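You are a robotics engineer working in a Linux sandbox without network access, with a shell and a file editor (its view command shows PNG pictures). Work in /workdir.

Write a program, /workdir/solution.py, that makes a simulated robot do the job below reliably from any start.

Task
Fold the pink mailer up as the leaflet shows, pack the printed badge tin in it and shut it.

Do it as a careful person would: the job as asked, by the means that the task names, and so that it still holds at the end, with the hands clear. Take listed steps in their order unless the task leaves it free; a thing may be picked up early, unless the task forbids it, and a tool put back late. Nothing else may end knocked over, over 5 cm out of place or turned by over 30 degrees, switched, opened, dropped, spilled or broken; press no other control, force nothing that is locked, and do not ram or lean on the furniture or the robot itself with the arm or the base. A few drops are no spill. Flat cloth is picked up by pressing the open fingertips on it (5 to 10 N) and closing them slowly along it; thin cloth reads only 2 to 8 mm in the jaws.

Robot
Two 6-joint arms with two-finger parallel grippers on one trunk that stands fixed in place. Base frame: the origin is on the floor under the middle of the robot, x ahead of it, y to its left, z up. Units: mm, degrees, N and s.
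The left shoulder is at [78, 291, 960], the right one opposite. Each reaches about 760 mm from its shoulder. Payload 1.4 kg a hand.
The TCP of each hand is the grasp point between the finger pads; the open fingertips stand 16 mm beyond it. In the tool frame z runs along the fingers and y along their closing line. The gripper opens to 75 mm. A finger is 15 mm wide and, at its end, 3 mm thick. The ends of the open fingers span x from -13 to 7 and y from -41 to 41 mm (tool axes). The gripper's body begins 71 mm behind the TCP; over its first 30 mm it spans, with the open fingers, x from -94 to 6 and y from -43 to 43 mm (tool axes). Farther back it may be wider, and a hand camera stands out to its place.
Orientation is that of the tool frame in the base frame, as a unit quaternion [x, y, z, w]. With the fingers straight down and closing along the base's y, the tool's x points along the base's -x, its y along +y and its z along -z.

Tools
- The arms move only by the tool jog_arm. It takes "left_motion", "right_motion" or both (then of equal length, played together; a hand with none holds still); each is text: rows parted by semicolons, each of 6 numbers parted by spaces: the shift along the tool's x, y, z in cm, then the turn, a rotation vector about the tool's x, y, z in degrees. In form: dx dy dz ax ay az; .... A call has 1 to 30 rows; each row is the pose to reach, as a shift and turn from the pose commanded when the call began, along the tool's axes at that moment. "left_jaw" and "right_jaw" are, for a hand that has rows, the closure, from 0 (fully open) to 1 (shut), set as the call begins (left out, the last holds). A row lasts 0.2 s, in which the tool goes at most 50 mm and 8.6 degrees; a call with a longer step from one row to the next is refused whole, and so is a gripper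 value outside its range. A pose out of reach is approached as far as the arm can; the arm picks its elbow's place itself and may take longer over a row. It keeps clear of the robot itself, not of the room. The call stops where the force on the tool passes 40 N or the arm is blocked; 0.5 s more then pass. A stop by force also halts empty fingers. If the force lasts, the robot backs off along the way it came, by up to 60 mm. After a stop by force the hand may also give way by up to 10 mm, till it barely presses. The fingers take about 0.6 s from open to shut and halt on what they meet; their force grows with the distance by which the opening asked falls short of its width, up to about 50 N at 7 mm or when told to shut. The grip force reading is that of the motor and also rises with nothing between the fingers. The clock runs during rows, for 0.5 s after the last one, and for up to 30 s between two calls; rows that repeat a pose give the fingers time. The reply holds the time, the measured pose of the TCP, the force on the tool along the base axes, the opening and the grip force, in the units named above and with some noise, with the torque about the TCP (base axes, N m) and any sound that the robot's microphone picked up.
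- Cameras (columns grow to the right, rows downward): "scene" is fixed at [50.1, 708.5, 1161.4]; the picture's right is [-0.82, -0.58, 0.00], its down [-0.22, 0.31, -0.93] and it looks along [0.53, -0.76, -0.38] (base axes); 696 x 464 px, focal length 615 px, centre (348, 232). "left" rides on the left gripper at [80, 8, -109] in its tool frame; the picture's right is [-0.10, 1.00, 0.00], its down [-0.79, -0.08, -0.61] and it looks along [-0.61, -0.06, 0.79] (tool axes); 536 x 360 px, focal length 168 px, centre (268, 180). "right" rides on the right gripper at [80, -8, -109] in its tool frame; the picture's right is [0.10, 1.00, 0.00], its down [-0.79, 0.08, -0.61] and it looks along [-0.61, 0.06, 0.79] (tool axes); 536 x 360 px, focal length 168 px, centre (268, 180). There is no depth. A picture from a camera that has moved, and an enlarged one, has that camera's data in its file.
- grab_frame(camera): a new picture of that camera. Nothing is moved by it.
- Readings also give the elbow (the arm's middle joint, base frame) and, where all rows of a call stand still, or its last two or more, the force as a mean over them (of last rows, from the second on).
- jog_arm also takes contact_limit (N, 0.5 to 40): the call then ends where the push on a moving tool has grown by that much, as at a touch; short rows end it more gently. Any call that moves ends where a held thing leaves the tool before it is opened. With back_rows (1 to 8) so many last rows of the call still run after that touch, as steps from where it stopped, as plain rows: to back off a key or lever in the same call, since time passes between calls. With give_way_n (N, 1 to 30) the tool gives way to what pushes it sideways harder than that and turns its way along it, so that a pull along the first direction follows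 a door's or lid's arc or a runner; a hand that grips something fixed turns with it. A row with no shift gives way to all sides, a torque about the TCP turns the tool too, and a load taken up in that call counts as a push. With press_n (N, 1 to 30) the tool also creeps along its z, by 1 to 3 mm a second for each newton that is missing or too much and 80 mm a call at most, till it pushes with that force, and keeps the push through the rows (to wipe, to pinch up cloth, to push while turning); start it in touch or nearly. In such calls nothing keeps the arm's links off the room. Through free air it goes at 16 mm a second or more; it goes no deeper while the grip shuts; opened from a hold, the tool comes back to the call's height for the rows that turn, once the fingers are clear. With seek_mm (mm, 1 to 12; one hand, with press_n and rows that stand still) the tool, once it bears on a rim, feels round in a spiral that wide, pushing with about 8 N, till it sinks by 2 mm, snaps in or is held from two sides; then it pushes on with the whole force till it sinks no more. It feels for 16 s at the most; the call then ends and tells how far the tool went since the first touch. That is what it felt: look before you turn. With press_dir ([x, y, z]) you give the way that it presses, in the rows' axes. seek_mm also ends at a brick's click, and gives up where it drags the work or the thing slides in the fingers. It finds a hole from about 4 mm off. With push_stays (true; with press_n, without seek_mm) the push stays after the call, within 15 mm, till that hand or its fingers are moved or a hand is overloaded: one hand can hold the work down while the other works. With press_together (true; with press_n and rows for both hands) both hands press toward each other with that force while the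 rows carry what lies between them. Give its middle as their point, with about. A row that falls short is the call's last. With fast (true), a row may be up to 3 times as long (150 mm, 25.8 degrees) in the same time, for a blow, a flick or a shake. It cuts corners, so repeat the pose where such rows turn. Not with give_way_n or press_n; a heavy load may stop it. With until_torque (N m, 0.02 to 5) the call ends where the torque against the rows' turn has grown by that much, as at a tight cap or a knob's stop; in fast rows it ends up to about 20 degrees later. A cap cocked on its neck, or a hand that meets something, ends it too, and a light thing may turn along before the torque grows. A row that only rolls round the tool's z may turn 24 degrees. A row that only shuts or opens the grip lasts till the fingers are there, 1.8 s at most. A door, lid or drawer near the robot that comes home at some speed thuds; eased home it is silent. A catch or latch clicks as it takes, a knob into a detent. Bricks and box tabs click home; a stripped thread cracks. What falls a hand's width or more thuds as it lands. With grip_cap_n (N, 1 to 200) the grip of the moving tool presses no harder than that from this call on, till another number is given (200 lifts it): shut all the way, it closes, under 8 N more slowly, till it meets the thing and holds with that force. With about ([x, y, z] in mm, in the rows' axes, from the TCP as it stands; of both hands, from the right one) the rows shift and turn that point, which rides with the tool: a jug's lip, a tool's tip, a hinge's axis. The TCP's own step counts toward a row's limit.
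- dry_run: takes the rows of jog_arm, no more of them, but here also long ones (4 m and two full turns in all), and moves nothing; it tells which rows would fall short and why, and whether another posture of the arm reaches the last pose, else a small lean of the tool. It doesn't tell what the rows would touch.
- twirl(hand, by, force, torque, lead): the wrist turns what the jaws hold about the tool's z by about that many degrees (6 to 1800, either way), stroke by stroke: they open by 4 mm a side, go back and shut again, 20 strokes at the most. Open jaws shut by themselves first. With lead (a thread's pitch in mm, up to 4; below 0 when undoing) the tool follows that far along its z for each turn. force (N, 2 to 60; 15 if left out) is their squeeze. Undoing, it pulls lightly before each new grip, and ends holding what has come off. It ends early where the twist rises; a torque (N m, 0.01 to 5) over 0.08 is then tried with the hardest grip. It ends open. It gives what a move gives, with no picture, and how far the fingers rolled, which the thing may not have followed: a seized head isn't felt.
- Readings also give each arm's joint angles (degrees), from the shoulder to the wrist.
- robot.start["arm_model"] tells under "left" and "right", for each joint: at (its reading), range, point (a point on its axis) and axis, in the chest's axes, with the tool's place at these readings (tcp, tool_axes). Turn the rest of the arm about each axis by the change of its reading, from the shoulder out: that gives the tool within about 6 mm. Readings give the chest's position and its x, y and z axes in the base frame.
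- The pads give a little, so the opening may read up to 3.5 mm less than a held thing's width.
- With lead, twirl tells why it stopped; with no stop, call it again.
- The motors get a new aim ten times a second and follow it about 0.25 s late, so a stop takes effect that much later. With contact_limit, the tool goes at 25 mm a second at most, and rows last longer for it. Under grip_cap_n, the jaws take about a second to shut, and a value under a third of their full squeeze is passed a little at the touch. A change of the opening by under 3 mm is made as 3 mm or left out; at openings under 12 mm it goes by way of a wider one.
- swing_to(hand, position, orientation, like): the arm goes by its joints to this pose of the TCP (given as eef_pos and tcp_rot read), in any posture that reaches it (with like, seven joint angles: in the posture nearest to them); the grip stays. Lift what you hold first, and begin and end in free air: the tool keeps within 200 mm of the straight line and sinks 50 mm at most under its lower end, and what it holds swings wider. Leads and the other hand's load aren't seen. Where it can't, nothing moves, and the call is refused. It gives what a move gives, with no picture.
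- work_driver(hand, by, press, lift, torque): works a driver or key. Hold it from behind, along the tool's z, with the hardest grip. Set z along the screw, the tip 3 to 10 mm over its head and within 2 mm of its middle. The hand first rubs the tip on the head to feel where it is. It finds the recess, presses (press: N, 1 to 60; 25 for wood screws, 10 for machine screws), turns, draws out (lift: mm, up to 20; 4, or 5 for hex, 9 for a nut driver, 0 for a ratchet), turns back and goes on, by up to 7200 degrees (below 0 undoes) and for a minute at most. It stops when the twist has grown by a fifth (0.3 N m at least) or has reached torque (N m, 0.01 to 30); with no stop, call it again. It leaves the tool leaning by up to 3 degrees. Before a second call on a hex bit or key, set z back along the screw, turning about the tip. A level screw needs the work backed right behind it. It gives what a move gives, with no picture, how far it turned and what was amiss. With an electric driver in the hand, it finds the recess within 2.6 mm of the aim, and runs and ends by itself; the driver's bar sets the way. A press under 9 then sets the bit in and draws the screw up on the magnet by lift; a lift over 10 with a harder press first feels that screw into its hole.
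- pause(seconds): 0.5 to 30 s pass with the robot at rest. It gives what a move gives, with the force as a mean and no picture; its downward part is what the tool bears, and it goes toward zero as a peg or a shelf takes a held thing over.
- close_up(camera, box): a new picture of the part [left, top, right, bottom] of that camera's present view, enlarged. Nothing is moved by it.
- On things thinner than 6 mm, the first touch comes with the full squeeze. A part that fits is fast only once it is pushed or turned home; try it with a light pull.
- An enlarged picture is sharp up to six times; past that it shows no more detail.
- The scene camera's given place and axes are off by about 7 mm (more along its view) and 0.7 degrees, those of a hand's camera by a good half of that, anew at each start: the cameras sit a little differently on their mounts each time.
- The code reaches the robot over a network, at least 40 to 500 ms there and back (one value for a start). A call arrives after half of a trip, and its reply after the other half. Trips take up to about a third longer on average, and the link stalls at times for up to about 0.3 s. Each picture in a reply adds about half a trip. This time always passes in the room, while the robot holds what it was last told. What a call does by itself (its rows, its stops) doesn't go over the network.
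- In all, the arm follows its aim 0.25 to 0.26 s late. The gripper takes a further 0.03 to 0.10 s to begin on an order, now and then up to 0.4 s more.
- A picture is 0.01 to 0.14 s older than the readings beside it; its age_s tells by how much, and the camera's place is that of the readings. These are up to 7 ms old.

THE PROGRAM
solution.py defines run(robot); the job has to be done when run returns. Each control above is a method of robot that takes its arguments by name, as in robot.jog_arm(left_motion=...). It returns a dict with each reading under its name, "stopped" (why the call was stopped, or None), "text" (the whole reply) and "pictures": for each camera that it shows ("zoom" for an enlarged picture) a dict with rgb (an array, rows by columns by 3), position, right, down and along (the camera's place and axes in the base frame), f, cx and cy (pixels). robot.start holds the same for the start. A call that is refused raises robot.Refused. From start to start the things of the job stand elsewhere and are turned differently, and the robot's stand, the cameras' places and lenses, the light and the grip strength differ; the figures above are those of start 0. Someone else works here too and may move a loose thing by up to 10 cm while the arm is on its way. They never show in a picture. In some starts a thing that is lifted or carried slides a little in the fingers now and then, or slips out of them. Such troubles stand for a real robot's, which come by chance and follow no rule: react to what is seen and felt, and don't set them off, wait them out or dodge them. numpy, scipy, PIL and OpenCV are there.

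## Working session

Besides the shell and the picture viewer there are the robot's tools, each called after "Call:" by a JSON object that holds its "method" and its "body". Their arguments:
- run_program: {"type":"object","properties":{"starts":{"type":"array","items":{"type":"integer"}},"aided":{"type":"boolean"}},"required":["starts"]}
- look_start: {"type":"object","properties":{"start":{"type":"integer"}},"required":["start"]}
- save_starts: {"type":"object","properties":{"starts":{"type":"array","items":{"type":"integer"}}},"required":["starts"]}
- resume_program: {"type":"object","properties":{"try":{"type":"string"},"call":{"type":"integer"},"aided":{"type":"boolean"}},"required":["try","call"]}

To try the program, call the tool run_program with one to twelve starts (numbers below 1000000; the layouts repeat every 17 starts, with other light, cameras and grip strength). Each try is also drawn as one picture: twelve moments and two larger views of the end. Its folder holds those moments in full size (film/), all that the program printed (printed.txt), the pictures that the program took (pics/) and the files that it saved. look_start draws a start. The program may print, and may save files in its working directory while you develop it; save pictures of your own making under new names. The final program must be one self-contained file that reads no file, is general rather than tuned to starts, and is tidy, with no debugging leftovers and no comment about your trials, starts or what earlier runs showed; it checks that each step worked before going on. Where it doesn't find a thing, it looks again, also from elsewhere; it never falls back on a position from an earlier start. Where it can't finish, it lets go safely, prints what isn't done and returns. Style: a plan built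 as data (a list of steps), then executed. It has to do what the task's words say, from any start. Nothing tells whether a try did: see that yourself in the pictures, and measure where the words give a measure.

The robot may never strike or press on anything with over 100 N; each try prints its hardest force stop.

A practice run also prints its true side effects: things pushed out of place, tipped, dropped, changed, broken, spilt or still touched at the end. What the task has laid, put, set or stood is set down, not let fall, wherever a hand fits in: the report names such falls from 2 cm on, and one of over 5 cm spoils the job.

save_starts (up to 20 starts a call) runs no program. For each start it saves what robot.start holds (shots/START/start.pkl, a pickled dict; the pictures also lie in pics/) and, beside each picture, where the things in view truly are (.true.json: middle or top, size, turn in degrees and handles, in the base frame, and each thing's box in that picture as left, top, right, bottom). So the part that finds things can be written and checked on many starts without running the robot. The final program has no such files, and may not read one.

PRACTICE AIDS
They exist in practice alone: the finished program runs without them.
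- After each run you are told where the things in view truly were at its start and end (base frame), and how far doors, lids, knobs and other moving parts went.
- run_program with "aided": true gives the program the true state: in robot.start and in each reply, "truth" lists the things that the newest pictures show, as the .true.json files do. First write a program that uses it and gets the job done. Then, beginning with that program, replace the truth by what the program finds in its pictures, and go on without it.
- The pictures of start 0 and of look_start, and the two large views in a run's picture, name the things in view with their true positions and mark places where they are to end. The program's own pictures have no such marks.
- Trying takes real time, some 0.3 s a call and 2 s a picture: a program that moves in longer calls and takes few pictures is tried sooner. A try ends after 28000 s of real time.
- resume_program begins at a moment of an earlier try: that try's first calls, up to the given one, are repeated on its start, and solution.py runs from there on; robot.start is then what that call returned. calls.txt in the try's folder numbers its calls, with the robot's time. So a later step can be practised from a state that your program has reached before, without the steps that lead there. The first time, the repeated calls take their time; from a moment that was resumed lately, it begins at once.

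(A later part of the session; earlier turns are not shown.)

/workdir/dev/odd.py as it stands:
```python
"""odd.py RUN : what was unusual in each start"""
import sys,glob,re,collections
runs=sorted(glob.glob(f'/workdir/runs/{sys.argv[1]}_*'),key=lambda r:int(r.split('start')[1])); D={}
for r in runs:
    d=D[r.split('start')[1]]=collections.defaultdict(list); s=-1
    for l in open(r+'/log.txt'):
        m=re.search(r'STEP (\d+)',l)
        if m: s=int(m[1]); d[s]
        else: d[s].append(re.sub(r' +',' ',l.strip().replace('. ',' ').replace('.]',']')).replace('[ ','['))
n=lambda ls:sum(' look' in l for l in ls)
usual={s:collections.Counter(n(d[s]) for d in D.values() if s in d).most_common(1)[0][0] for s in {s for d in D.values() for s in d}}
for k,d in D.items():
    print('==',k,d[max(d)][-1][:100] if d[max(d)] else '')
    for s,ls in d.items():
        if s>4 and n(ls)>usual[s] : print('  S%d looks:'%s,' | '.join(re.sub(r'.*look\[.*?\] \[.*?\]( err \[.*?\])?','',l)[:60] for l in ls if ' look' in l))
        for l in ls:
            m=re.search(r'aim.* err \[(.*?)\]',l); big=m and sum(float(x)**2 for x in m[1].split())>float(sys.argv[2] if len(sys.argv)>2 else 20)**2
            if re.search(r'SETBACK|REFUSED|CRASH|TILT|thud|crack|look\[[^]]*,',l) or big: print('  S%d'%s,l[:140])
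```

Call:
{"method": "run_program", "body": {"starts": [19,34,39,44,46,47,36,50,45,49,40,38], "aided": true}}

```text
start 19: the program ran to its end; ended at 1422 s after 643 calls; force stops 0; side effects: none; picture: runs/066_start19/film.png
truly, at the start (base frame, mm): pink mailer middle [308.0, 65.0, 741.0], turned 16.0 degrees; printed badge tin middle [326.0, -163.0, 752.0], turned 158.0 degrees; pink mailer inside top [306.0, 69.0, 743.0], turned 16.0 degrees; pink mailer back wall middle [285.0, 145.0, 741.0], turned to -0.0 degrees (shut 90.0, open 0.0); pink mailer lid middle [262.0, 223.0, 741.0], turned to -0.0 degrees (shut 90.0, open 0.0); pink mailer right back ear middle [395.0, 176.0, 741.0], turned to 0.0 degrees (shut 90.0, open 0.0); pink mailer right lid wing middle [359.0, 252.0, 741.0], turned to 0.0 degrees (shut 90.0, open 0.0); pink mailer left back ear middle [175.0, 112.0, 741.0], turned to 0.0 degrees (shut 90.0, open 0.0); pink mailer left lid wing middle [164.0, 196.0, 741.0], turned to 0.0 degrees (shut 90.0, open 0.0); pink mailer right outer wall middle [423.0, 99.0, 741.0], turned to -0.0 degrees (shut 90.0, open 0.0); pink mailer tuck flap middle [240.0, 298.0, 741.0], turned to -0.0 degrees (shut 90.0, open 0.0); pink mailer left front ear middle [220.0, -45.0, 741.0], turned to -0.0 degrees (shut 90.0, open 0.0); pink mailer front wall middle [331.0, -14.0, 741.0], turned to 0.0 degrees (shut 90.0, open 0.0); pink mailer left outer wall middle [192.0, 32.0, 741.0], turned to -0.0 degrees (shut 90.0, open 0.0); pink mailer right wall top middle [452.0, 107.0, 741.0], turned to 0.0 degrees (shut 90.0, open 0.0); pink mailer left wall top middle [164.0, 24.0, 741.0], turned to -0.0 degrees (shut 90.0, open 0.0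)
truly, at the end (base frame, mm): pink mailer middle [389.0, 2.0, 741.0], turned -95.0 degrees; pink mailer right wall top middle [382.0, -88.0, 795.0], turned to 89.0 degrees (shut 90.0, open 0.0); pink mailer left wall top middle [397.0, 92.0, 795.0], turned to 90.1 degrees (shut 90.0, open 0.0); pink mailer right outer wall middle [381.0, -91.0, 768.0], turned to 89.5 degrees (shut 90.0, open 0.0); pink mailer left outer wall middle [397.0, 95.0, 768.0], turned to 89.5 degrees (shut 90.0, open 0.0); pink mailer right lid wing middle [383.0, -80.0, 773.0], turned to 90.0 degrees (shut 90.0, open 0.0); pink mailer right inner wall middle [382.0, -84.0, 769.0], turned to 90.2 degrees (shut 90.0, open 0.0); pink mailer left inner wall middle [396.0, 88.0, 768.0], turned to 89.1 degrees (shut 90.0, open 0.0); pink mailer lid middle [390.0, 2.0, 792.0], turned to 91.5 degrees (shut 90.0, open 0.0); pink mailer front wall middle [333.0, 7.0, 768.0], turned to 89.4 degrees (shut 90.0, open 0.0); pink mailer back wall middle [445.0, -3.0, 768.0], turned to 90.9 degrees (shut 90.0, open 0.0); mailer leaflet middle [706.0, 65.0, 873.0], turned -89.0 degrees
truly, parts that move: pink mailer back wall turns from 90 (shut) to 0 (open) degrees: -0 at the start, -0 to 148.3 on the way, 90.9 at the end; pink mailer lid turns from 90 (shut) to 0 (open) degrees: -0 at the start, -6.3 to 91.5 on the way, 91.5 at the end; pink mailer right back ear turns from 90 (shut) to 0 (open) degrees: 0 at the start, -28.2 to 171.9 on the way, 89.5 at the end; pink mailer right lid wing turns from 90 (shut) to 0 (open) degrees: 0 at the start, -2.1 to 167.7 on the way, 90 at the end; pink mailer left back ear turns from 90 (shut) to 0 (open) degrees: 0 at the start, -28.9 to 172 on the way, 89.5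 at the end; pink mailer left lid wing turns from 90 (shut) to 0 (open) degrees: 0 at the start, 0 to 167 on the way, 88.8 at the end; pink mailer right outer wall turns from 90 (shut) to 0 (open) degrees: -0 at the start, -0 to 90.5 on the way, 89.5 at the end; pink mailer tuck flap turns from 90 (shut) to 0 (open) degrees: -0 at the start, -18.8 to 136.1 on the way, 88 at the end

start 34: the program ran to its end; ended at 1423 s after 623 calls; force stops 0; side effects: none; picture: runs/066_start34/film.png
truly, at the start (base frame, mm): pink mailer middle [453.0, 84.0, 741.0], turned -43.0 degrees; printed badge tin middle [498.0, -179.0, 752.0], turned 51.0 degrees; pink mailer inside top [455.0, 87.0, 743.0], turned -43.0 degrees; pink mailer left wall top middle [343.0, 186.0, 741.0], turned to 0.0 degrees (shut 90.0, open 0.0); pink mailer left inner wall middle [321.0, 206.0, 741.0], turned to 0.0 degrees (shut 90.0, open 0.0); pink mailer left outer wall middle [365.0, 166.0, 741.0], turned to -0.0 degrees (shut 90.0, open 0.0); pink mailer left back ear middle [424.0, 222.0, 741.0], turned to 0.0 degrees (shut 90.0, open 0.0); pink mailer left front ear middle [313.0, 102.0, 741.0], turned to -0.0 degrees (shut 90.0, open 0.0); pink mailer left lid wing middle [491.0, 274.0, 741.0], turned to 0.0 degrees (shut 90.0, open 0.0); pink mailer back wall middle [509.0, 145.0, 741.0], turned to -0.0 degrees (shut 90.0, open 0.0); pink mailer front wall middle [396.0, 23.0, 741.0], turned to 0.0 degrees (shut 90.0, open 0.0); pink mailer lid middle [564.0, 205.0, 741.0], turned to -0.0 degrees (shut 90.0, open 0.0); pink mailer right outer wall middle [541.0, 2.0, 741.0], turned to -0.0 degrees (shut 90.0, open 0.0); pink mailer right back ear middle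 [592.0, 66.0, 741.0], turned to 0.0 degrees (shut 90.0, open 0.0); pink mailer right front ear middle [481.0, -54.0, 741.0], turned to -0.0 degrees (shut 90.0, open 0.0); pink mailer tuck flap middle [617.0, 262.0, 741.0], turned to -0.0 degrees (shut 90.0, open 0.0)
truly, at the end (base frame, mm): pink mailer right wall top middle [381.0, -89.0, 795.0], turned to 89.9 degrees (shut 90.0, open 0.0); pink mailer left wall top middle [390.0, 92.0, 795.0], turned to 90.1 degrees (shut 90.0, open 0.0); pink mailer right outer wall middle [381.0, -92.0, 768.0], turned to 89.5 degrees (shut 90.0, open 0.0); pink mailer right lid wing middle [382.0, -81.0, 773.0], turned to 88.8 degrees (shut 90.0, open 0.0); pink mailer right inner wall middle [381.0, -85.0, 769.0], turned to 89.4 degrees (shut 90.0, open 0.0); pink mailer left outer wall middle [390.0, 95.0, 768.0], turned to 89.5 degrees (shut 90.0, open 0.0); pink mailer left inner wall middle [389.0, 88.0, 768.0], turned to 89.1 degrees (shut 90.0, open 0.0); pink mailer lid middle [386.0, 2.0, 792.0], turned to 91.2 degrees (shut 90.0, open 0.0); pink mailer front wall middle [329.0, 4.0, 768.0], turned to 89.2 degrees (shut 90.0, open 0.0)
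truly, parts that move: pink mailer left wall top turns from 90 (shut) to 0 (open) degrees: 0 at the start, 0 to 98.4 on the way, 90.1 at the end; pink mailer left inner wall turns from 90 (shut) to 0 (open) degrees: 0 at the start, 0 to 107.5 on the way, 89.1 at the end; pink mailer left outer wall turns from 90 (shut) to 0 (open) degrees: -0 at the start, -10.4 to 90.5 on the way, 89.5 at the end; pink mailer left back ear turns from 90 (shut) to 0 (open) degrees: 0 at the start, -27.8 to 172 on the way, 89.5 at the end; pink mailer left front ear turns from 90 (shut) to 0 (open) degrees: -0 at the start, -36.6 to 172 on the way, 89.5 at the end; pink mailer left lid wing turns from 90 (shut) to 0 (open) degrees: 0 at the start, 0 to 167.6 on the way, 90.4 at the end; pink mailer back wall turns from 90 (shut) to 0 (open) degrees: -0 at the start, -0 to 148.3 on the way, 91.2 at the end; pink mailer front wall turns from 90 (shut) to 0 (open) degrees: 0 at the start, 0 to 148.9 on the way, 89.2 at the end

start 39: the program ran to its end; ended at 1450 s after 624 calls; force stops 0; side effects: none; picture: runs/066_start39/film.png
truly, at the start (base frame, mm): pink mailer middle [353.0, 272.0, 741.0], turned -94.0 degrees; printed badge tin middle [410.0, -36.0, 752.0], turned -76.0 degrees; pink mailer inside top [357.0, 272.0, 743.0], turned -94.0 degrees; pink mailer left front ear middle [280.0, 393.0, 741.0], turned to -0.0 degrees (shut 90.0, open 0.0); pink mailer front wall middle [270.0, 278.0, 741.0], turned to 0.0 degrees (shut 90.0, open 0.0); pink mailer left outer wall middle [362.0, 392.0, 741.0], turned to -0.0 degrees (shut 90.0, open 0.0); pink mailer left wall top middle [364.0, 422.0, 741.0], turned to 0.0 degrees (shut 90.0, open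 0.0); pink mailer left inner wall middle [366.0, 451.0, 741.0], turned to 0.0 degrees (shut 90.0, open 0.0); pink mailer right front ear middle [263.0, 164.0, 741.0], turned to -0.0 degrees (shut 90.0, open 0.0); pink mailer left back ear middle [443.0, 381.0, 741.0], turned to 0.0 degrees (shut 90.0, open 0.0); pink mailer back wall middle [436.0, 266.0, 741.0], turned to -0.0 degrees (shut 90.0, open 0.0); pink mailer right outer wall middle [344.0, 153.0, 741.0], turned to -0.0 degrees (shut 90.0, open 0.0); pink mailer right wall top middle [342.0, 123.0, 741.0], turned to 0.0 degrees (shut 90.0, open 0.0); pink mailer right back ear middle [426.0, 152.0, 741.0], turned to 0.0 degrees (shut 90.0, open 0.0); pink mailer right inner wall middle [340.0, 94.0, 741.0], turned to 0.0 degrees (shut 90.0, open 0.0); pink mailer left lid wing middle [525.0, 361.0, 741.0], turned to 0.0 degrees (shut 90.0, open 0.0)
truly, at the end (base frame, mm): pink mailer left wall top middle [392.0, 92.0, 795.0], turned to 90.4 degrees (shut 90.0, open 0.0); pink mailer right wall top middle [380.0, -88.0, 795.0], turned to 88.9 degrees (shut 90.0, open 0.0); pink mailer left outer wall middle [393.0, 95.0, 768.0], turned to 89.5 degrees (shut 90.0, open 0.0); pink mailer right outer wall middle [380.0, -91.0, 768.0], turned to 89.5 degrees (shut 90.0, open 0.0); pink mailer right lid wing middle [381.0, -80.0, 773.0], turned to 90.5 degrees (shut 90.0, open 0.0); pink mailer left inner wall middle [392.0, 88.0, 768.0], turned to 88.9 degrees (shut 90.0, open 0.0); pink mailer right inner wall middle [380.0, -84.0, 769.0], turned to 90.3 degrees (shut 90.0, open 0.0); pink mailer lid middle [387.0, 2.0, 792.0], turned to 91.2 degrees (shut 90.0, open 0.0); pink mailer front wall middle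 [330.0, 6.0, 768.0], turned to 89.3 degrees (shut 90.0, open 0.0); mailer leaflet middle [738.0, 255.0, 873.0], turned -97.0 degrees
truly, parts that move: pink mailer left front ear turns from 90 (shut) to 0 (open) degrees: -0 at the start, -39 to 172 on the way, 89.5 at the end; pink mailer front wall turns from 90 (shut) to 0 (open) degrees: 0 at the start, 0 to 149.9 on the way, 89.3 at the end; pink mailer left outer wall turns from 90 (shut) to 0 (open) degrees: -0 at the start, -0.2 to 90.5 on the way, 89.5 at the end; pink mailer left wall top turns from 90 (shut) to 0 (open) degrees: 0 at the start, 0 to 98.7 on the way, 90.4 at the end; pink mailer left inner wall turns from 90 (shut) to 0 (open) degrees: 0 at the start, 0 to 107.5 on the way, 88.9 at the end; pink mailer right front ear turns from 90 (shut) to 0 (open) degrees: -0 at the start, -38.4 to 172 on the way, 89.5 at the end; pink mailer left back ear turns from 90 (shut) to 0 (open) degrees: 0 at the start, -29.2 to 172 on the way, 89.5 at the end; pink mailer back wall turns from 90 (shut) to 0 (open) degrees: -0 at the start, -0 to 148 on the way, 91.2 at the end

start 44: the program ran to its end; ended at 1447 s after 601 calls; force stops 0; side effects: none; picture: runs/066_start44/film.png
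truly, at the start (base frame, mm): pink mailer middle [350.0, 52.0, 741.0], turned -93.0 degrees; printed badge tin middle [387.0, -255.0, 752.0], turned 137.0 degrees; pink mailer inside top [354.0, 52.0, 743.0], turned -93.0 degrees; pink mailer front wall middle [267.0, 56.0, 741.0], turned to 0.0 degrees (shut 90.0, open 0.0); pink mailer right inner wall middle [341.0, -127.0, 741.0], turned to 0.0 degrees (shut 90.0, open 0.0); pink mailer left outer wall middle [356.0, 172.0, 741.0], turned to -0.0 degrees (shut 90.0, open 0.0); pink mailer left front ear middle [274.0, 171.0, 741.0], turned to -0.0 degrees (shut 90.0, open 0.0); pink mailer right wall top middle [343.0, -98.0, 741.0], turned to 0.0 degrees (shut 90.0, open 0.0); pink mailer back wall middle [433.0, 48.0, 741.0], turned to -0.0 degrees (shut 90.0, open 0.0); pink mailer left wall top middle [357.0, 202.0, 741.0], turned to 0.0 degrees (shut 90.0, open 0.0); pink mailer right outer wall middle [344.0, -68.0, 741.0], turned to -0.0 degrees (shut 90.0, open 0.0); pink mailer left back ear middle [437.0, 163.0, 741.0], turned to 0.0 degrees (shut 90.0, open 0.0); pink mailer right back ear middle [426.0, -66.0, 741.0], turned to 0.0 degrees (shut 90.0, open 0.0); pink mailer left inner wall middle [359.0, 231.0, 741.0], turned to 0.0 degrees (shut 90.0, open 0.0); pink mailer right front ear middle [263.0, -58.0, 741.0], turned to -0.0 degrees (shut 90.0, open 0.0); pink mailer lid middle [514.0, 44.0, 741.0], turned to -0.0 degrees (shut 90.0, open 0.0)
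truly, at the end (base frame, mm): pink mailer right wall top middle [387.0, -89.0, 795.0], turned to 89.8 degrees (shut 90.0, open 0.0); pink mailer left wall top middle [398.0, 92.0, 795.0], turned to 89.7 degrees (shut 90.0, open 0.0); pink mailer right outer wall middle [387.0, -92.0, 768.0], turned to 89.5 degrees (shut 90.0, open 0.0); pink mailer right lid wing middle [388.0, -81.0, 773.0], turned to 88.9 degrees (shut 90.0, open 0.0); pink mailer left outer wall middle [398.0, 95.0, 768.0], turned to 89.5 degrees (shut 90.0, open 0.0); pink mailer left inner wall middle [397.0, 88.0, 769.0], turned to 89.5 degrees (shut 90.0, open 0.0); pink mailer lid middle [393.0, 2.0, 792.0], turned to 91.2 degrees (shut 90.0, open 0.0); pink mailer front wall middle [336.0, 5.0, 768.0], turned to 89.3 degrees (shut 90.0, open 0.0); mailer leaflet middle [748.0, -20.0, 873.0], turned -89.0 degrees
truly, parts that move: pink mailer front wall turns from 90 (shut) to 0 (open) degrees: 0 at the start, 0 to 148.1 on the way, 89.3 at the end; pink mailer right inner wall turns from 90 (shut) to 0 (open) degrees: 0 at the start, 0 to 109.5 on the way, 89.5 at the end; pink mailer left outer wall turns from 90 (shut) to 0 (open) degrees: -0 at the start, -0 to 90.5 on the way, 89.5 at the end; pink mailer left front ear turns from 90 (shut) to 0 (open) degrees: -0 at the start, -33.7 to 172 on the way, 89.5 at the end; pink mailer right wall top turns from 90 (shut) to 0 (open) degrees: 0 at the start, -0.3 to 97.9 on the way, 89.8 at the end; pink mailer back wall turns from 90 (shut) to 0 (open) degrees: -0 at the start, -0 to 147.8 on the way, 91.2 at the end; pink mailer left wall top turns from 90 (shut) to 0 (open) degrees: 0 at the start, 0 to 98.5 on the way, 89.7 at the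 end; pink mailer right outer wall turns from 90 (shut) to 0 (open) degrees: -0 at the start, -0 to 90.6 on the way, 89.5 at the end

start 46: the program ran to its end; ended at 1587 s after 624 calls; force stops 0; side effects: none; picture: runs/066_start46/film.png
truly, at the start (base frame, mm): pink mailer middle [409.0, 108.0, 741.0], turned -116.0 degrees; printed badge tin middle [450.0, -115.0, 752.0], turned 138.0 degrees; pink mailer inside top [413.0, 106.0, 743.0], turned -116.0 degrees; pink mailer front wall middle [335.0, 144.0, 741.0], turned to 0.0 degrees (shut 90.0, open 0.0); pink mailer left front ear middle [386.0, 247.0, 741.0], turned to -0.0 degrees (shut 90.0, open 0.0); pink mailer right front ear middle [286.0, 40.0, 741.0], turned to -0.0 degrees (shut 90.0, open 0.0); pink mailer left outer wall middle [462.0, 216.0, 741.0], turned to -0.0 degrees (shut 90.0, open 0.0); pink mailer right outer wall middle [357.0, 0.0, 741.0], turned to -0.0 degrees (shut 90.0, open 0.0); pink mailer left wall top middle [475.0, 243.0, 741.0], turned to 0.0 degrees (shut 90.0, open 0.0); pink mailer right wall top middle [344.0, -27.0, 741.0], turned to 0.0 degrees (shut 90.0, open 0.0); pink mailer back wall middle [484.0, 72.0, 741.0], turned to -0.0 degrees (shut 90.0, open 0.0); pink mailer left inner wall middle [487.0, 269.0, 741.0], turned to 0.0 degrees (shut 90.0, open 0.0); pink mailer right inner wall middle [331.0, -53.0, 741.0], turned to 0.0 degrees (shut 90.0, open 0.0); pink mailer left back ear middle [533.0, 175.0, 741.0], turned to 0.0 degrees (shut 90.0, open 0.0); pink mailer right back ear middle [433.0, -31.0, 741.0], turned to 0.0 degrees (shut 90.0, open 0.0); pink mailer lid middle [557.0, 36.0, 741.0], turned to -0.0 degrees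 (shut 90.0, open 0.0)
truly, at the end (base frame, mm): pink mailer middle [391.0, 2.0, 741.0], turned -93.0 degrees; pink mailer right wall top middle [387.0, -88.0, 795.0], turned to 89.8 degrees (shut 90.0, open 0.0); pink mailer left wall top middle [396.0, 92.0, 795.0], turned to 89.9 degrees (shut 90.0, open 0.0); pink mailer right outer wall middle [387.0, -91.0, 768.0], turned to 89.5 degrees (shut 90.0, open 0.0); pink mailer right lid wing middle [387.0, -80.0, 773.0], turned to 88.8 degrees (shut 90.0, open 0.0); pink mailer right inner wall middle [387.0, -84.0, 769.0], turned to 89.5 degrees (shut 90.0, open 0.0); pink mailer left outer wall middle [396.0, 96.0, 768.0], turned to 89.5 degrees (shut 90.0, open 0.0); pink mailer left inner wall middle [395.0, 89.0, 768.0], turned to 89.3 degrees (shut 90.0, open 0.0); pink mailer lid middle [392.0, 2.0, 792.0], turned to 91.2 degrees (shut 90.0, open 0.0); pink mailer front wall middle [334.0, 5.0, 768.0], turned to 89.3 degrees (shut 90.0, open 0.0); mailer leaflet middle [792.0, 268.0, 873.0], turned -95.0 degrees
truly, parts that move: pink mailer front wall turns from 90 (shut) to 0 (open) degrees: 0 at the start, 0 to 148.8 on the way, 89.3 at the end; pink mailer left front ear turns from 90 (shut) to 0 (open) degrees: -0 at the start, -35.9 to 172 on the way, 89.5 at the end; pink mailer right front ear turns from 90 (shut) to 0 (open) degrees: -0 at the start, -35 to 172 on the way, 89.5 at the end; pink mailer left outer wall turns from 90 (shut) to 0 (open) degrees: -0 at the start, -0 to 90.5 on the way, 89.5 at the end; pink mailer right outer wall turns from 90 (shut) to 0 (open) degrees: -0 at the start, -0 to 90.5 on the way, 89.5 at the end; pink mailer left wall top turns from 90 (shut) to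 0 (open) degrees: 0 at the start, 0 to 98.4 on the way, 89.9 at the end; pink mailer right wall top turns from 90 (shut) to 0 (open) degrees: 0 at the start, -0.3 to 97.7 on the way, 89.8 at the end; pink mailer back wall turns from 90 (shut) to 0 (open) degrees: -0 at the start, -0 to 147.8 on the way, 91.2 at the end

start 47: the program ran to its end; ended at 1318 s after 612 calls; force stops 0; side effects: none; picture: runs/066_start47/film.png
truly, at the start (base frame, mm): pink mailer middle [420.0, 148.0, 741.0], turned -98.0 degrees; printed badge tin middle [464.0, -148.0, 752.0], turned -80.0 degrees; pink mailer inside top [424.0, 147.0, 743.0], turned -98.0 degrees; pink mailer front wall middle [338.0, 160.0, 741.0], turned to 0.0 degrees (shut 90.0, open 0.0); pink mailer left front ear middle [356.0, 273.0, 741.0], turned to -0.0 degrees (shut 90.0, open 0.0); pink mailer left outer wall middle [437.0, 267.0, 741.0], turned to -0.0 degrees (shut 90.0, open 0.0); pink mailer left wall top middle [442.0, 296.0, 741.0], turned to 0.0 degrees (shut 90.0, open 0.0); pink mailer left inner wall middle [446.0, 325.0, 741.0], turned to 0.0 degrees (shut 90.0, open 0.0); pink mailer right front ear middle [323.0, 46.0, 741.0], turned to -0.0 degrees (shut 90.0, open 0.0); pink mailer left back ear middle [517.0, 250.0, 741.0], turned to 0.0 degrees (shut 90.0, open 0.0); pink mailer back wall middle [503.0, 136.0, 741.0], turned to -0.0 degrees (shut 90.0, open 0.0); pink mailer right outer wall middle [403.0, 29.0, 741.0], turned to -0.0 degrees (shut 90.0, open 0.0); pink mailer right wall top middle [399.0, 0.0, 741.0], turned to 0.0 degrees (shut 90.0, open 0.0); pink mailer right back ear middle [485.0, 23.0, 741.0], turned to 0.0 degrees (shut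 90.0, open 0.0); pink mailer right inner wall middle [395.0, -29.0, 741.0], turned to 0.0 degrees (shut 90.0, open 0.0); pink mailer left lid wing middle [599.0, 225.0, 741.0], turned to 0.0 degrees (shut 90.0, open 0.0)
truly, at the end (base frame, mm): pink mailer middle [379.0, 0.0, 741.0], turned -95.0 degrees; pink mailer left wall top middle [387.0, 90.0, 795.0], turned to 89.9 degrees (shut 90.0, open 0.0); pink mailer right wall top middle [372.0, -90.0, 795.0], turned to 90.0 degrees (shut 90.0, open 0.0); pink mailer left outer wall middle [387.0, 93.0, 768.0], turned to 89.5 degrees (shut 90.0, open 0.0); pink mailer right outer wall middle [372.0, -94.0, 768.0], turned to 89.5 degrees (shut 90.0, open 0.0); pink mailer right lid wing middle [373.0, -82.0, 773.0], turned to 89.5 degrees (shut 90.0, open 0.0); pink mailer left inner wall middle [386.0, 86.0, 768.0], turned to 89.3 degrees (shut 90.0, open 0.0); pink mailer right inner wall middle [372.0, -86.0, 768.0], turned to 89.2 degrees (shut 90.0, open 0.0); pink mailer lid middle [380.0, 0.0, 792.0], turned to 91.5 degrees (shut 90.0, open 0.0); pink mailer front wall middle [323.0, 4.0, 768.0], turned to 89.4 degrees (shut 90.0, open 0.0)
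truly, parts that move: pink mailer front wall turns from 90 (shut) to 0 (open) degrees: 0 at the start, 0 to 148.2 on the way, 89.4 at the end; pink mailer left front ear turns from 90 (shut) to 0 (open) degrees: -0 at the start, -33.9 to 172 on the way, 89.5 at the end; pink mailer left outer wall turns from 90 (shut) to 0 (open) degrees: -0 at the start, -0 to 90.5 on the way, 89.5 at the end; pink mailer left wall top turns from 90 (shut) to 0 (open) degrees: 0 at the start, 0 to 98.9 on the way, 89.9 at the end; pink mailer left inner wall turns from 90 (shut) to 0 (open) degrees: 0 at the start, 0 to 106.9 on the way, 89.3 at the end; pink mailer right front ear turns from 90 (shut) to 0 (open) degrees: -0 at the start, -32.7 to 172 on the way, 89.5 at the end; pink mailer left back ear turns from 90 (shut) to 0 (open) degrees: 0 at the start, -27.9 to 170.3 on the way, 89.5 at the end; pink mailer back wall turns from 90 (shut) to 0 (open) degrees: -0 at the start, -0 to 148.2 on the way, 91 at the end

start 36: the program ran to its end; ended at 1399 s after 644 calls; force stops 0; side effects: none; picture: runs/066_start36/film.png
truly, at the start (base frame, mm): pink mailer middle [308.0, 65.0, 741.0], turned 16.0 degrees; printed badge tin middle [326.0, -163.0, 752.0], turned 158.0 degrees; pink mailer inside top [306.0, 69.0, 743.0], turned 16.0 degrees; pink mailer back wall middle [285.0, 145.0, 741.0], turned to -0.0 degrees (shut 90.0, open 0.0); pink mailer lid middle [262.0, 223.0, 741.0], turned to -0.0 degrees (shut 90.0, open 0.0); pink mailer front wall middle [331.0, -14.0, 741.0], turned to 0.0 degrees (shut 90.0, open 0.0); pink mailer right back ear middle [395.0, 176.0, 741.0], turned to 0.0 degrees (shut 90.0, open 0.0); pink mailer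 right lid wing middle [359.0, 252.0, 741.0], turned to 0.0 degrees (shut 90.0, open 0.0); pink mailer left lid wing middle [164.0, 196.0, 741.0], turned to 0.0 degrees (shut 90.0, open 0.0); pink mailer left back ear middle [175.0, 112.0, 741.0], turned to 0.0 degrees (shut 90.0, open 0.0); pink mailer left front ear middle [220.0, -45.0, 741.0], turned to -0.0 degrees (shut 90.0, open 0.0); pink mailer tuck flap middle [240.0, 298.0, 741.0], turned to -0.0 degrees (shut 90.0, open 0.0); pink mailer right outer wall middle [423.0, 99.0, 741.0], turned to -0.0 degrees (shut 90.0, open 0.0); pink mailer right front ear middle [440.0, 19.0, 741.0], turned to -0.0 degrees (shut 90.0, open 0.0); pink mailer left outer wall middle [192.0, 32.0, 741.0], turned to -0.0 degrees (shut 90.0, open 0.0); pink mailer right wall top middle [452.0, 107.0, 741.0], turned to 0.0 degrees (shut 90.0, open 0.0)
truly, at the end (base frame, mm): pink mailer right wall top middle [380.0, -89.0, 795.0], turned to 89.8 degrees (shut 90.0, open 0.0); pink mailer left wall top middle [396.0, 91.0, 795.0], turned to 90.0 degrees (shut 90.0, open 0.0); pink mailer right outer wall middle [380.0, -92.0, 768.0], turned to 89.5 degrees (shut 90.0, open 0.0); pink mailer left outer wall middle [396.0, 94.0, 768.0], turned to 89.5 degrees (shut 90.0, open 0.0); pink mailer right lid wing middle [381.0, -81.0, 773.0], turned to 88.8 degrees (shut 90.0, open 0.0); pink mailer left inner wall middle [395.0, 87.0, 768.0], turned to 89.2 degrees (shut 90.0, open 0.0); pink mailer lid middle [389.0, 1.0, 792.0], turned to 91.5 degrees (shut 90.0, open 0.0); pink mailer front wall middle [331.0, 6.0, 768.0], turned to 89.4 degrees (shut 90.0, open 0.0); pink mailer tuck flap middle [334.0, 6.0, 767.0], turned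 to 88.0 degrees (shut 90.0, open 0.0); mailer leaflet middle [706.0, 65.0, 873.0], turned -89.0 degrees
truly, parts that move: pink mailer back wall turns from 90 (shut) to 0 (open) degrees: -0 at the start, -0 to 148.8 on the way, 90.9 at the end; pink mailer lid turns from 90 (shut) to 0 (open) degrees: -0 at the start, -6.3 to 91.5 on the way, 91.5 at the end; pink mailer front wall turns from 90 (shut) to 0 (open) degrees: 0 at the start, 0 to 150.1 on the way, 89.4 at the end; pink mailer right back ear turns from 90 (shut) to 0 (open) degrees: 0 at the start, -29.7 to 170.8 on the way, 89.5 at the end; pink mailer right lid wing turns from 90 (shut) to 0 (open) degrees: 0 at the start, -2 to 164.8 on the way, 88.8 at the end; pink mailer left lid wing turns from 90 (shut) to 0 (open) degrees: 0 at the start, 0 to 164.9 on the way, 88.8 at the end; pink mailer left back ear turns from 90 (shut) to 0 (open) degrees: 0 at the start, -30.2 to 171 on the way, 89.5 at the end; pink mailer left front ear turns from 90 (shut) to 0 (open) degrees: -0 at the start, -40.7 to 172 on the way, 89.5 at the end

start 50: the program ran to its end; ended at 1349 s after 621 calls; force stops 0; side effects: none; picture: runs/066_start50/film.png
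truly, at the start (base frame, mm): pink mailer middle [380.0, 241.0, 741.0], turned -76.0 degrees; printed badge tin middle [387.0, -121.0, 752.0], turned -165.0 degrees; pink mailer inside top [384.0, 242.0, 743.0], turned -76.0 degrees; pink mailer left front ear middle [274.0, 333.0, 741.0], turned to -0.0 degrees (shut 90.0, open 0.0); pink mailer right front ear middle [328.0, 110.0, 741.0], turned to -0.0 degrees (shut 90.0, open 0.0); pink mailer left outer wall middle [352.0, 357.0, 741.0], turned to -0.0 degrees (shut 90.0, open 0.0); pink mailer left wall top middle [345.0, 386.0, 741.0], turned to 0.0 degrees (shut 90.0, open 0.0); pink mailer front wall middle [300.0, 221.0, 741.0], turned to 0.0 degrees (shut 90.0, open 0.0); pink mailer left inner wall middle [338.0, 415.0, 741.0], turned to 0.0 degrees (shut 90.0, open 0.0); pink mailer right inner wall middle [423.0, 67.0, 741.0], turned to 0.0 degrees (shut 90.0, open 0.0); pink mailer right wall top middle [416.0, 95.0, 741.0], turned to 0.0 degrees (shut 90.0, open 0.0); pink mailer right outer wall middle [409.0, 124.0, 741.0], turned to -0.0 degrees (shut 90.0, open 0.0); pink mailer left back ear middle [432.0, 372.0, 741.0], turned to 0.0 degrees (shut 90.0, open 0.0); pink mailer back wall middle [461.0, 261.0, 741.0], turned to -0.0 degrees (shut 90.0, open 0.0); pink mailer right back ear middle [487.0, 149.0, 741.0], turned to 0.0 degrees (shut 90.0, open 0.0); pink mailer left lid wing middle [517.0, 379.0, 741.0], turned to 0.0 degrees (shut 90.0, open 0.0)
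truly, at the end (base frame, mm): pink mailer middle [377.0, 0.0, 741.0], turned -95.0 degrees; pink mailer right wall top middle [370.0, -90.0, 795.0], turned to 89.8 degrees (shut 90.0, open 0.0); pink mailer left wall top middle [385.0, 90.0, 794.0], turned to 91.0 degrees (shut 90.0, open 0.0); pink mailer right outer wall middle [369.0, -93.0, 768.0], turned to 89.5 degrees (shut 90.0, open 0.0); pink mailer left outer wall middle [385.0, 93.0, 768.0], turned to 89.5 degrees (shut 90.0, open 0.0); pink mailer right lid wing middle [371.0, -82.0, 773.0], turned to 90.4 degrees (shut 90.0, open 0.0); pink mailer right inner wall middle [370.0, -86.0, 769.0], turned to 89.4 degrees (shut 90.0, open 0.0); pink mailer left inner wall middle [385.0, 86.0, 768.0], turned to 88.2 degrees (shut 90.0, open 0.0); pink mailer lid middle [378.0, 0.0, 792.0], turned to 91.5 degrees (shut 90.0, open 0.0); pink mailer front wall middle [321.0, 5.0, 768.0], turned to 89.4 degrees (shut 90.0, open 0.0); pink mailer tuck flap middle [324.0, 4.0, 767.0], turned to 88.0 degrees (shut 90.0, open 0.0); mailer leaflet middle [724.0, 70.0, 873.0], turned -97.0 degrees
truly, parts that move: pink mailer left front ear turns from 90 (shut) to 0 (open) degrees: -0 at the start, -55.3 to 171.9 on the way, 89.5 at the end; pink mailer right front ear turns from 90 (shut) to 0 (open) degrees: -0 at the start, -55.2 to 172 on the way, 89.5 at the end; pink mailer left outer wall turns from 90 (shut) to 0 (open) degrees: -0 at the start, -0 to 90.5 on the way, 89.5 at the end; pink mailer left wall top turns from 90 (shut) to 0 (open) degrees: 0 at the start, 0 to 98.5 on the way, 91 at the end; pink mailer front wall turns from 90 (shut) to 0 (open) degrees: 0 at the start, 0 to 154.5 on the way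, 89.4 at the end; pink mailer left inner wall turns from 90 (shut) to 0 (open) degrees: 0 at the start, 0 to 103.4 on the way, 88.2 at the end; pink mailer right inner wall turns from 90 (shut) to 0 (open) degrees: 0 at the start, 0 to 108.9 on the way, 89.4 at the end; pink mailer right wall top turns from 90 (shut) to 0 (open) degrees: 0 at the start, -0.3 to 98.7 on the way, 89.8 at the end

start 45: the program ran to its end; ended at 1563 s after 698 calls; force stops 0; side effects: none; picture: runs/066_start45/film.png
truly, at the start (base frame, mm): pink mailer middle [480.0, 286.0, 741.0], turned 61.0 degrees; printed badge tin middle [523.0, -117.0, 752.0], turned -58.0 degrees; pink mailer inside top [477.0, 288.0, 743.0], turned 61.0 degrees; pink mailer left lid wing middle [286.0, 278.0, 741.0], turned to 0.0 degrees (shut 90.0, open 0.0); pink mailer lid middle [336.0, 366.0, 741.0], turned to -0.0 degrees (shut 90.0, open 0.0); pink mailer left back ear middle [353.0, 225.0, 741.0], turned to 0.0 degrees (shut 90.0, open 0.0); pink mailer tuck flap middle [268.0, 403.0, 741.0], turned to -0.0 degrees (shut 90.0, open 0.0); pink mailer back wall middle [407.0, 326.0, 741.0], turned to -0.0 degrees (shut 90.0, open 0.0); pink mailer left outer wall middle [422.0, 181.0, 741.0], turned to -0.0 degrees (shut 90.0, open 0.0); pink mailer left wall top middle [408.0, 155.0, 741.0], turned to 0.0 degrees (shut 90.0, open 0.0); pink mailer left inner wall middle [394.0, 129.0, 741.0], turned to 0.0 degrees (shut 90.0, open 0.0); pink mailer right lid wing middle [384.0, 455.0, 741.0], turned to 0.0 degrees (shut 90.0, open 0.0); pink mailer right back ear middle [464.0, 426.0, 741.0], turned to 0.0 degrees (shut 90.0, open 0.0); pink mailer left front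 ear middle [496.0, 146.0, 741.0], turned to -0.0 degrees (shut 90.0, open 0.0); pink mailer front wall middle [553.0, 246.0, 741.0], turned to 0.0 degrees (shut 90.0, open 0.0); pink mailer right outer wall middle [538.0, 391.0, 741.0], turned to -0.0 degrees (shut 90.0, open 0.0)
truly, at the end (base frame, mm): pink mailer middle [382.0, 5.0, 741.0], turned -93.0 degrees; pink mailer right wall top middle [377.0, -86.0, 795.0], turned to 90.0 degrees (shut 90.0, open 0.0); pink mailer left wall top middle [386.0, 95.0, 795.0], turned to 89.8 degrees (shut 90.0, open 0.0); pink mailer right outer wall middle [377.0, -89.0, 768.0], turned to 89.5 degrees (shut 90.0, open 0.0); pink mailer right lid wing middle [378.0, -78.0, 773.0], turned to 88.8 degrees (shut 90.0, open 0.0); pink mailer right inner wall middle [377.0, -82.0, 768.0], turned to 89.3 degrees (shut 90.0, open 0.0); pink mailer left outer wall middle [386.0, 98.0, 768.0], turned to 89.5 degrees (shut 90.0, open 0.0); pink mailer left inner wall middle [386.0, 91.0, 769.0], turned to 89.5 degrees (shut 90.0, open 0.0); pink mailer lid middle [382.0, 5.0, 792.0], turned to 91.2 degrees (shut 90.0, open 0.0); pink mailer front wall middle [325.0, 7.0, 768.0], turned to 89.2 degrees (shut 90.0, open 0.0)
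truly, parts that move: pink mailer left lid wing turns from 90 (shut) to 0 (open) degrees: 0 at the start, 0 to 164.9 on the way, 88.8 at the end; pink mailer lid turns from 90 (shut) to 0 (open) degrees: -0 at the start, -6.6 to 91.2 on the way, 91.2 at the end; pink mailer left back ear turns from 90 (shut) to 0 (open) degrees: 0 at the start, -31.6 to 171.3 on the way, 89.5 at the end; pink mailer tuck flap turns from 90 (shut) to 0 (open) degrees: -0 at the start, -17.6 to 140.6 on the way, 88.4 at the end; pink mailer back wall turns from 90 (shut) to 0 (open) degrees: -0 at the start, -0 to 148.6 on the way, 91.2 at the end; pink mailer left outer wall turns from 90 (shut) to 0 (open) degrees: -0 at the start, -8.8 to 90.5 on the way, 89.5 at the end; pink mailer left wall top turns from 90 (shut) to 0 (open) degrees: 0 at the start, 0 to 98.6 on the way, 89.8 at the end; pink mailer left inner wall turns from 90 (shut) to 0 (open) degrees: 0 at the start, 0 to 108.1 on the way, 89.5 at the end

start 49: the program ran to its end; ended at 1321 s after 622 calls; force stops 0; side effects: none; picture: runs/066_start49/film.png
truly, at the start (base frame, mm): pink mailer middle [419.0, 141.0, 741.0], turned -99.0 degrees; printed badge tin middle [426.0, -218.0, 752.0], turned -117.0 degrees; pink mailer inside top [423.0, 141.0, 743.0], turned -99.0 degrees; pink mailer front wall middle [337.0, 154.0, 741.0], turned to 0.0 degrees (shut 90.0, open 0.0); pink mailer left front ear middle [356.0, 267.0, 741.0], turned to -0.0 degrees (shut 90.0, open 0.0); pink mailer right front ear middle [320.0, 41.0, 741.0], turned to -0.0 degrees (shut 90.0, open 0.0); pink mailer left outer wall middle [437.0, 260.0, 741.0], turned to -0.0 degrees (shut 90.0, open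 0.0); pink mailer left wall top middle [442.0, 290.0, 741.0], turned to 0.0 degrees (shut 90.0, open 0.0); pink mailer right outer wall middle [400.0, 23.0, 741.0], turned to -0.0 degrees (shut 90.0, open 0.0); pink mailer left inner wall middle [447.0, 318.0, 741.0], turned to 0.0 degrees (shut 90.0, open 0.0); pink mailer right wall top middle [395.0, -7.0, 741.0], turned to 0.0 degrees (shut 90.0, open 0.0); pink mailer back wall middle [501.0, 129.0, 741.0], turned to -0.0 degrees (shut 90.0, open 0.0); pink mailer right inner wall middle [391.0, -36.0, 741.0], turned to 0.0 degrees (shut 90.0, open 0.0); pink mailer left back ear middle [517.0, 242.0, 741.0], turned to 0.0 degrees (shut 90.0, open 0.0); pink mailer right back ear middle [482.0, 16.0, 741.0], turned to 0.0 degrees (shut 90.0, open 0.0); pink mailer lid middle [581.0, 116.0, 741.0], turned to -0.0 degrees (shut 90.0, open 0.0)
truly, at the end (base frame, mm): pink mailer middle [379.0, -2.0, 741.0], turned -94.0 degrees; pink mailer left wall top middle [386.0, 88.0, 795.0], turned to 90.1 degrees (shut 90.0, open 0.0); pink mailer right wall top middle [372.0, -92.0, 795.0], turned to 89.8 degrees (shut 90.0, open 0.0); pink mailer left outer wall middle [386.0, 92.0, 768.0], turned to 89.5 degrees (shut 90.0, open 0.0); pink mailer right outer wall middle [372.0, -95.0, 768.0], turned to 89.5 degrees (shut 90.0, open 0.0); pink mailer right lid wing middle [373.0, -84.0, 773.0], turned to 88.8 degrees (shut 90.0, open 0.0); pink mailer left inner wall middle [386.0, 85.0, 768.0], turned to 89.2 degrees (shut 90.0, open 0.0); pink mailer right inner wall middle [372.0, -88.0, 769.0], turned to 89.4 degrees (shut 90.0, open 0.0); pink mailer lid middle [379.0, -2.0, 792.0], turned to 91.2 degrees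 (shut 90.0, open 0.0); pink mailer front wall middle [322.0, 3.0, 768.0], turned to 89.3 degrees (shut 90.0, open 0.0)
truly, parts that move: pink mailer front wall turns from 90 (shut) to 0 (open) degrees: 0 at the start, 0 to 149.8 on the way, 89.3 at the end; pink mailer left front ear turns from 90 (shut) to 0 (open) degrees: -0 at the start, -39.8 to 172 on the way, 89.5 at the end; pink mailer right front ear turns from 90 (shut) to 0 (open) degrees: -0 at the start, -39.3 to 172 on the way, 89.5 at the end; pink mailer left outer wall turns from 90 (shut) to 0 (open) degrees: -0 at the start, -0 to 90.5 on the way, 89.5 at the end; pink mailer left wall top turns from 90 (shut) to 0 (open) degrees: 0 at the start, 0 to 98.4 on the way, 90.1 at the end; pink mailer right outer wall turns from 90 (shut) to 0 (open) degrees: -0 at the start, -0 to 90.5 on the way, 89.5 at the end; pink mailer left inner wall turns from 90 (shut) to 0 (open) degrees: 0 at the start, 0 to 106 on the way, 89.2 at the end; pink mailer right wall top turns from 90 (shut) to 0 (open) degrees: 0 at the start, -0.3 to 97.7 on the way, 89.8 at the end

start 40: the program ran to its end; ended at 1339 s after 614 calls; force stops 0; side effects: none; picture: runs/066_start40/film.png
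truly, at the start (base frame, mm): pink mailer middle [455.0, 126.0, 741.0], turned -94.0 degrees; printed badge tin middle [486.0, -176.0, 752.0], turned 115.0 degrees; pink mailer inside top [459.0, 126.0, 743.0], turned -94.0 degrees; small yellow t-shirt middle [447.0, 708.0, 775.0], its own corners (two of the hem, then the upper outer ends) [[369.0, 701.0, 745.0], [441.0, 711.0, 745.0], [498.0, 607.0, 745.0], [393.0, 783.0, 745.0]], the middle of its top edge [532.0, 684.0, 749.0], 21% lying open; pink mailer left front ear middle [381.0, 245.0, 741.0], turned to -0.0 degrees (shut 90.0, open 0.0); pink mailer left inner wall middle [466.0, 305.0, 741.0], turned to 0.0 degrees (shut 90.0, open 0.0); pink mailer left wall top middle [464.0, 276.0, 741.0], turned to 0.0 degrees (shut 90.0, open 0.0); pink mailer left outer wall middle [462.0, 246.0, 741.0], turned to -0.0 degrees (shut 90.0, open 0.0); shirt tote middle [552.0, 695.0, 770.0], turned -90.0 degrees
truly, at the end (base frame, mm): pink mailer right wall top middle [375.0, -81.0, 794.0], turned to 90.6 degrees (shut 90.0, open 0.0); pink mailer left wall top middle [388.0, 99.0, 795.0], turned to 90.1 degrees (shut 90.0, open 0.0); pink mailer right outer wall middle [374.0, -84.0, 768.0], turned to 89.5 degrees (shut 90.0, open 0.0); pink mailer left outer wall middle [388.0, 103.0, 768.0], turned to 89.5 degrees (shut 90.0, open 0.0); pink mailer right lid wing middle [375.0, -73.0, 773.0], turned to 88.8 degrees (shut 90.0, open 0.0); pink mailer right inner wall middle [375.0, -77.0, 768.0], turned to 88.6 degrees (shut 90.0, open 0.0); pink mailer left inner wall middle [388.0, 95.0, 768.0], turned to 89.1 degrees (shut 90.0, open 0.0); pink mailer lid middle [382.0, 9.0, 792.0], turned to 91.3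 degrees (shut 90.0, open 0.0); pink mailer front wall middle [325.0, 14.0, 768.0], turned to 89.4 degrees (shut 90.0, open 0.0)
truly, parts that move: pink mailer left front ear turns from 90 (shut) to 0 (open) degrees: -0 at the start, -56.2 to 172 on the way, 89.5 at the end; pink mailer left inner wall turns from 90 (shut) to 0 (open) degrees: 0 at the start, 0 to 107.4 on the way, 89.1 at the end; pink mailer left wall top turns from 90 (shut) to 0 (open) degrees: 0 at the start, 0 to 98.3 on the way, 90.1 at the end; pink mailer left outer wall turns from 90 (shut) to 0 (open) degrees: -0 at the start, -0 to 90.5 on the way, 89.5 at the end; pink mailer right inner wall turns from 90 (shut) to 0 (open) degrees: 0 at the start, 0 to 103.4 on the way, 88.6 at the end; pink mailer front wall turns from 90 (shut) to 0 (open) degrees: 0 at the start, 0 to 154.6 on the way, 89.4 at the end; pink mailer right wall top turns from 90 (shut) to 0 (open) degrees: 0 at the start, -0.3 to 98.3 on the way, 90.6 at the end; pink mailer right front ear turns from 90 (shut) to 0 (open) degrees: -0 at the start, -56.1 to 172 on the way, 89.5 at the end

start 38: the program ran to its end; ended at 795 s after 342 calls; force stops 1, the hardest at 40 N; side effects: none; picture: runs/066_start38/film.png
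truly, at the start (base frame, mm): pink mailer middle [369.0, 231.0, 741.0], turned 35.0 degrees; printed badge tin middle [361.0, -168.0, 752.0], turned 177.0 degrees; pink mailer inside top [366.0, 234.0, 743.0], turned 35.0 degrees; pink mailer back wall middle [321.0, 299.0, 741.0], turned to -0.0 degrees (shut 90.0, open 0.0); pink mailer left back ear middle [228.0, 232.0, 741.0], turned to 0.0 degrees (shut 90.0, open 0.0); pink mailer lid middle [275.0, 366.0, 741.0], turned to -0.0 degrees (shut 90.0, open 0.0); pink mailer left lid wing middle [191.0, 309.0, 741.0], turned to 0.0 degrees (shut 90.0, open 0.0); pink mailer left outer wall middle [270.0, 162.0, 741.0], turned to -0.0 degrees (shut 90.0, open 0.0); pink mailer left front ear middle [321.0, 98.0, 741.0], turned to -0.0 degrees (shut 90.0, open 0.0); pink mailer left wall top middle [246.0, 145.0, 741.0], turned to 0.0 degrees (shut 90.0, open 0.0); pink mailer tuck flap middle [230.0, 429.0, 741.0], turned to -0.0 degrees (shut 90.0, open 0.0); pink mailer left inner wall middle [222.0, 128.0, 741.0], turned to 0.0 degrees (shut 90.0, open 0.0); pink mailer right lid wing middle [357.0, 424.0, 741.0], turned to 0.0 degrees (shut 90.0, open 0.0); pink mailer right back ear middle [416.0, 363.0, 741.0], turned to 0.0 degrees (shut 90.0, open 0.0); pink mailer front wall middle [416.0, 163.0, 741.0], turned to 0.0 degrees (shut 90.0, open 0.0); pink mailer right outer wall middle [467.0, 299.0, 741.0], turned to -0.0 degrees (shut 90.0, open 0.0)
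truly, at the end (base frame, mm): pink mailer middle [209.0, -177.0, 741.0], turned -68.0 degrees; printed badge tin middle [470.0, -317.0, 752.0], turned 90.0 degrees; pink mailer inside top [213.0, -175.0, 743.0], turned -68.0 degrees; pink mailer left lid wing middle [280.0, -39.0, 832.0], turned to 1.4 degrees (shut 90.0, open 0.0); pink mailer tuck flap middle [357.0, -116.0, 895.0], turned to -0.0 degrees (shut 90.0, open 0.0); pink mailer right lid wing middle [356.0, -226.0, 832.0], turned to 0.8 degrees (shut 90.0, open 0.0); pink mailer lid middle [317.0, -132.0, 831.0], turned to 1.0 degrees (shut 90.0, open 0.0); pink mailer right inner wall middle [276.0, -343.0, 741.0], turned to 0.1 degrees (shut 90.0, open 0.0); pink mailer right back ear middle [318.0, -256.0, 762.0], turned to -0.1 degrees (shut 90.0, open 0.0); pink mailer right wall top middle [265.0, -315.0, 742.0], turned to -0.1 degrees (shut 90.0, open 0.0); pink mailer left back ear middle [223.0, -51.0, 769.0], turned to 29.9 degrees (shut 90.0, open 0.0); pink mailer right outer wall middle [254.0, -288.0, 742.0], turned to 0.0 degrees (shut 90.0, open 0.0); pink mailer back wall middle [275.0, -150.0, 763.0], turned to 55.3 degrees (shut 90.0, open 0.0); pink mailer right front ear middle [176.0, -313.0, 742.0], turned to 1.2 degrees (shut 90.0, open 0.0); pink mailer left outer wall middle [164.0, -65.0, 742.0], turned to 0.0 degrees (shut 90.0, open 0.0); pink mailer left wall top middle [152.0, -38.0, 742.0], turned to 0.6 degrees (shut 90.0, open 0.0)
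truly, parts that move: pink mailer back wall turns from 90 (shut) to 0 (open) degrees: -0 at the start, -0.2 to 107 on the way, 55.3 at the end; pink mailer left back ear turns from 90 (shut) to 0 (open) degrees: 0 at the start, 0 to 62.4 on the way, 29.9 at the end; pink mailer lid turns from 90 (shut) to 0 (open) degrees: -0 at the start, -0 to 7.9 on the way, 1 at the end; pink mailer left lid wing turns from 90 (shut) to 0 (open) degrees: 0 at the start, 0 to 6.2 on the way, 1.4 at the end; pink mailer left outer wall turns from 90 (shut) to 0 (open) degrees: -0 at the start, -8.6 to 0.2 on the way, 0 at the end; pink mailer left front ear turns from 90 (shut) to 0 (open) degrees: -0 at the start, -0 to 0.5 on the way, 0.5 at the end; pink mailer left wall top turns from 90 (shut) to 0 (open) degrees: 0 at the start, 0 to 4.3 on the way, 0.6 at the end; pink mailer tuck flap turns from 90 (shut) to 0 (open) degrees: -0 at the start, -0 to -0 on the way, -0 at the end
GAVE UP 7 crease the back wall left hand out of reach, approached as far as the arm can: row 4 (row 4: the arm would meet the robot's body; short by 4.0 mm and 0.0 degrees)
```

```bash
cd /workdir; python3 dev/odd.py 066 22
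```

```text
== 19 [643] END t=1422
== 34 [623] END t=1423
== 36 [644] END t=1399
== 38 [332] GAVE UP left hand out of reach, approached as far as the arm can: row 4 (row 4: the arm would 
  S2 [61] drag+10 l aim [104 96 6] err [-10 25 -2] push [2 -3 -8] gap 0.0
  S2 [71] look[(0.19), (0.9)] [289 -1 -2] err [-2 -1 -0]
  S2 [74] drag+10 l aim [36 165 6] err [-42 4 -2] push [3 -1 -8] gap 0.0
  S2 [84] look[(0.22), (0.89)] [294 -9 -12] err [-2 -1 -0]
  S2 [97] look[(0.27), (0.89)] [281 -10 -30] err [-2 -0 -0]
  S5 looks:  lbe=12 |  lbe=33 |  back=27
  S6 looks:  |  back=47
  S6 [193] SETBACK push_back_wall+18 stopped in row 25 (right hand): the force on the tool passed its limit at 40 N (the readings are from after 
  S7 looks:  back=56 lfe=22 lbe=22(30) lo=-2 lt=5(1) |  lfe=42 lbe=26(30) |  lfe=49 lbe=24(30) |  lfe=54 lbe=26(30)
  S7 [235] REFUSED swing_to it found no way there; nothing moved
  S7 [235] SETBACK push_back_wall+18 left hand out of reach, approached as far as the arm can: row 26 (row 26: the arm would meet the robot's bod
  S7 [242] let_go+9 r aim [195 -2 37] err [14 -14 -26] push [0 0 0] gap 71.6
  S7 [243] let_go+9 r aim [195 -2 80] err [14 -13 -29] push [0 0 0] gap 71.6
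  S7 [254] look[(0.3), (0.81)] [207 -177 -68] err [-2 -1 -0] back=56 lfe=22 lbe=22(30) lo=-2 lt=5(1)
  S7 [261] SETBACK push_back_wall+17 left hand out of reach, approached as far as the arm can: row 4 (row 4: the arm would meet the robot's body;
  S7 [280] look[(0.79), (0.79)] [206 -177 -68] err [-3 -1 -0] lfe=42 lbe=26(30)
  S7 [287] SETBACK push_back_wall+17 left hand out of reach, approached as far as the arm can: row 4 (row 4: the arm would meet the robot's body;
  S7 [306] look[(0.79), (0.8)] [206 -177 -68] err [-3 -1 -0] lfe=49 lbe=24(30)
  S7 [313] SETBACK push_back_wall+17 left hand out of reach, approached as far as the arm can: row 4 (row 4: the arm would meet the robot's body;
  S7 [332] look[(0.79), (0.8)] [206 -178 -68] err [-3 -1 -0] lfe=54 lbe=26(30)
  S7 [332] SETBACK withdraw+3 left hand out of reach, approached as far as the arm can: row 4 (row 4: the arm would meet the robot's body; short 
== 39 [624] END t=1450
  S8 looks:  |  back=83 | 
== 40 [614] END t=1338
== 44 [601] END t=1447
== 45 [698] END t=1563
  S5 looks:  lbe=3 |  lbe=34 |  back=27
  S7 looks:  back=56 lbe=27 |  back=88 lbe=-3 rbe=-14
  S7 [188] push_back_wall+18 l aim [-25 11 17] err [-15 41 8] push [-0 -1 -10] gap 0.0
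  S7 [191] push_back_wall+19 l aim [-25 17 28] err [-13 34 1] push [-0 -2 -9] gap 0.0
  S9 looks:  lfe=11 |  lfe=35 |  front=20
== 46 [624] END t=1587
== 47 [612] END t=1318
== 49 [622] END t=1321
== 50 [621] END t=1349
```

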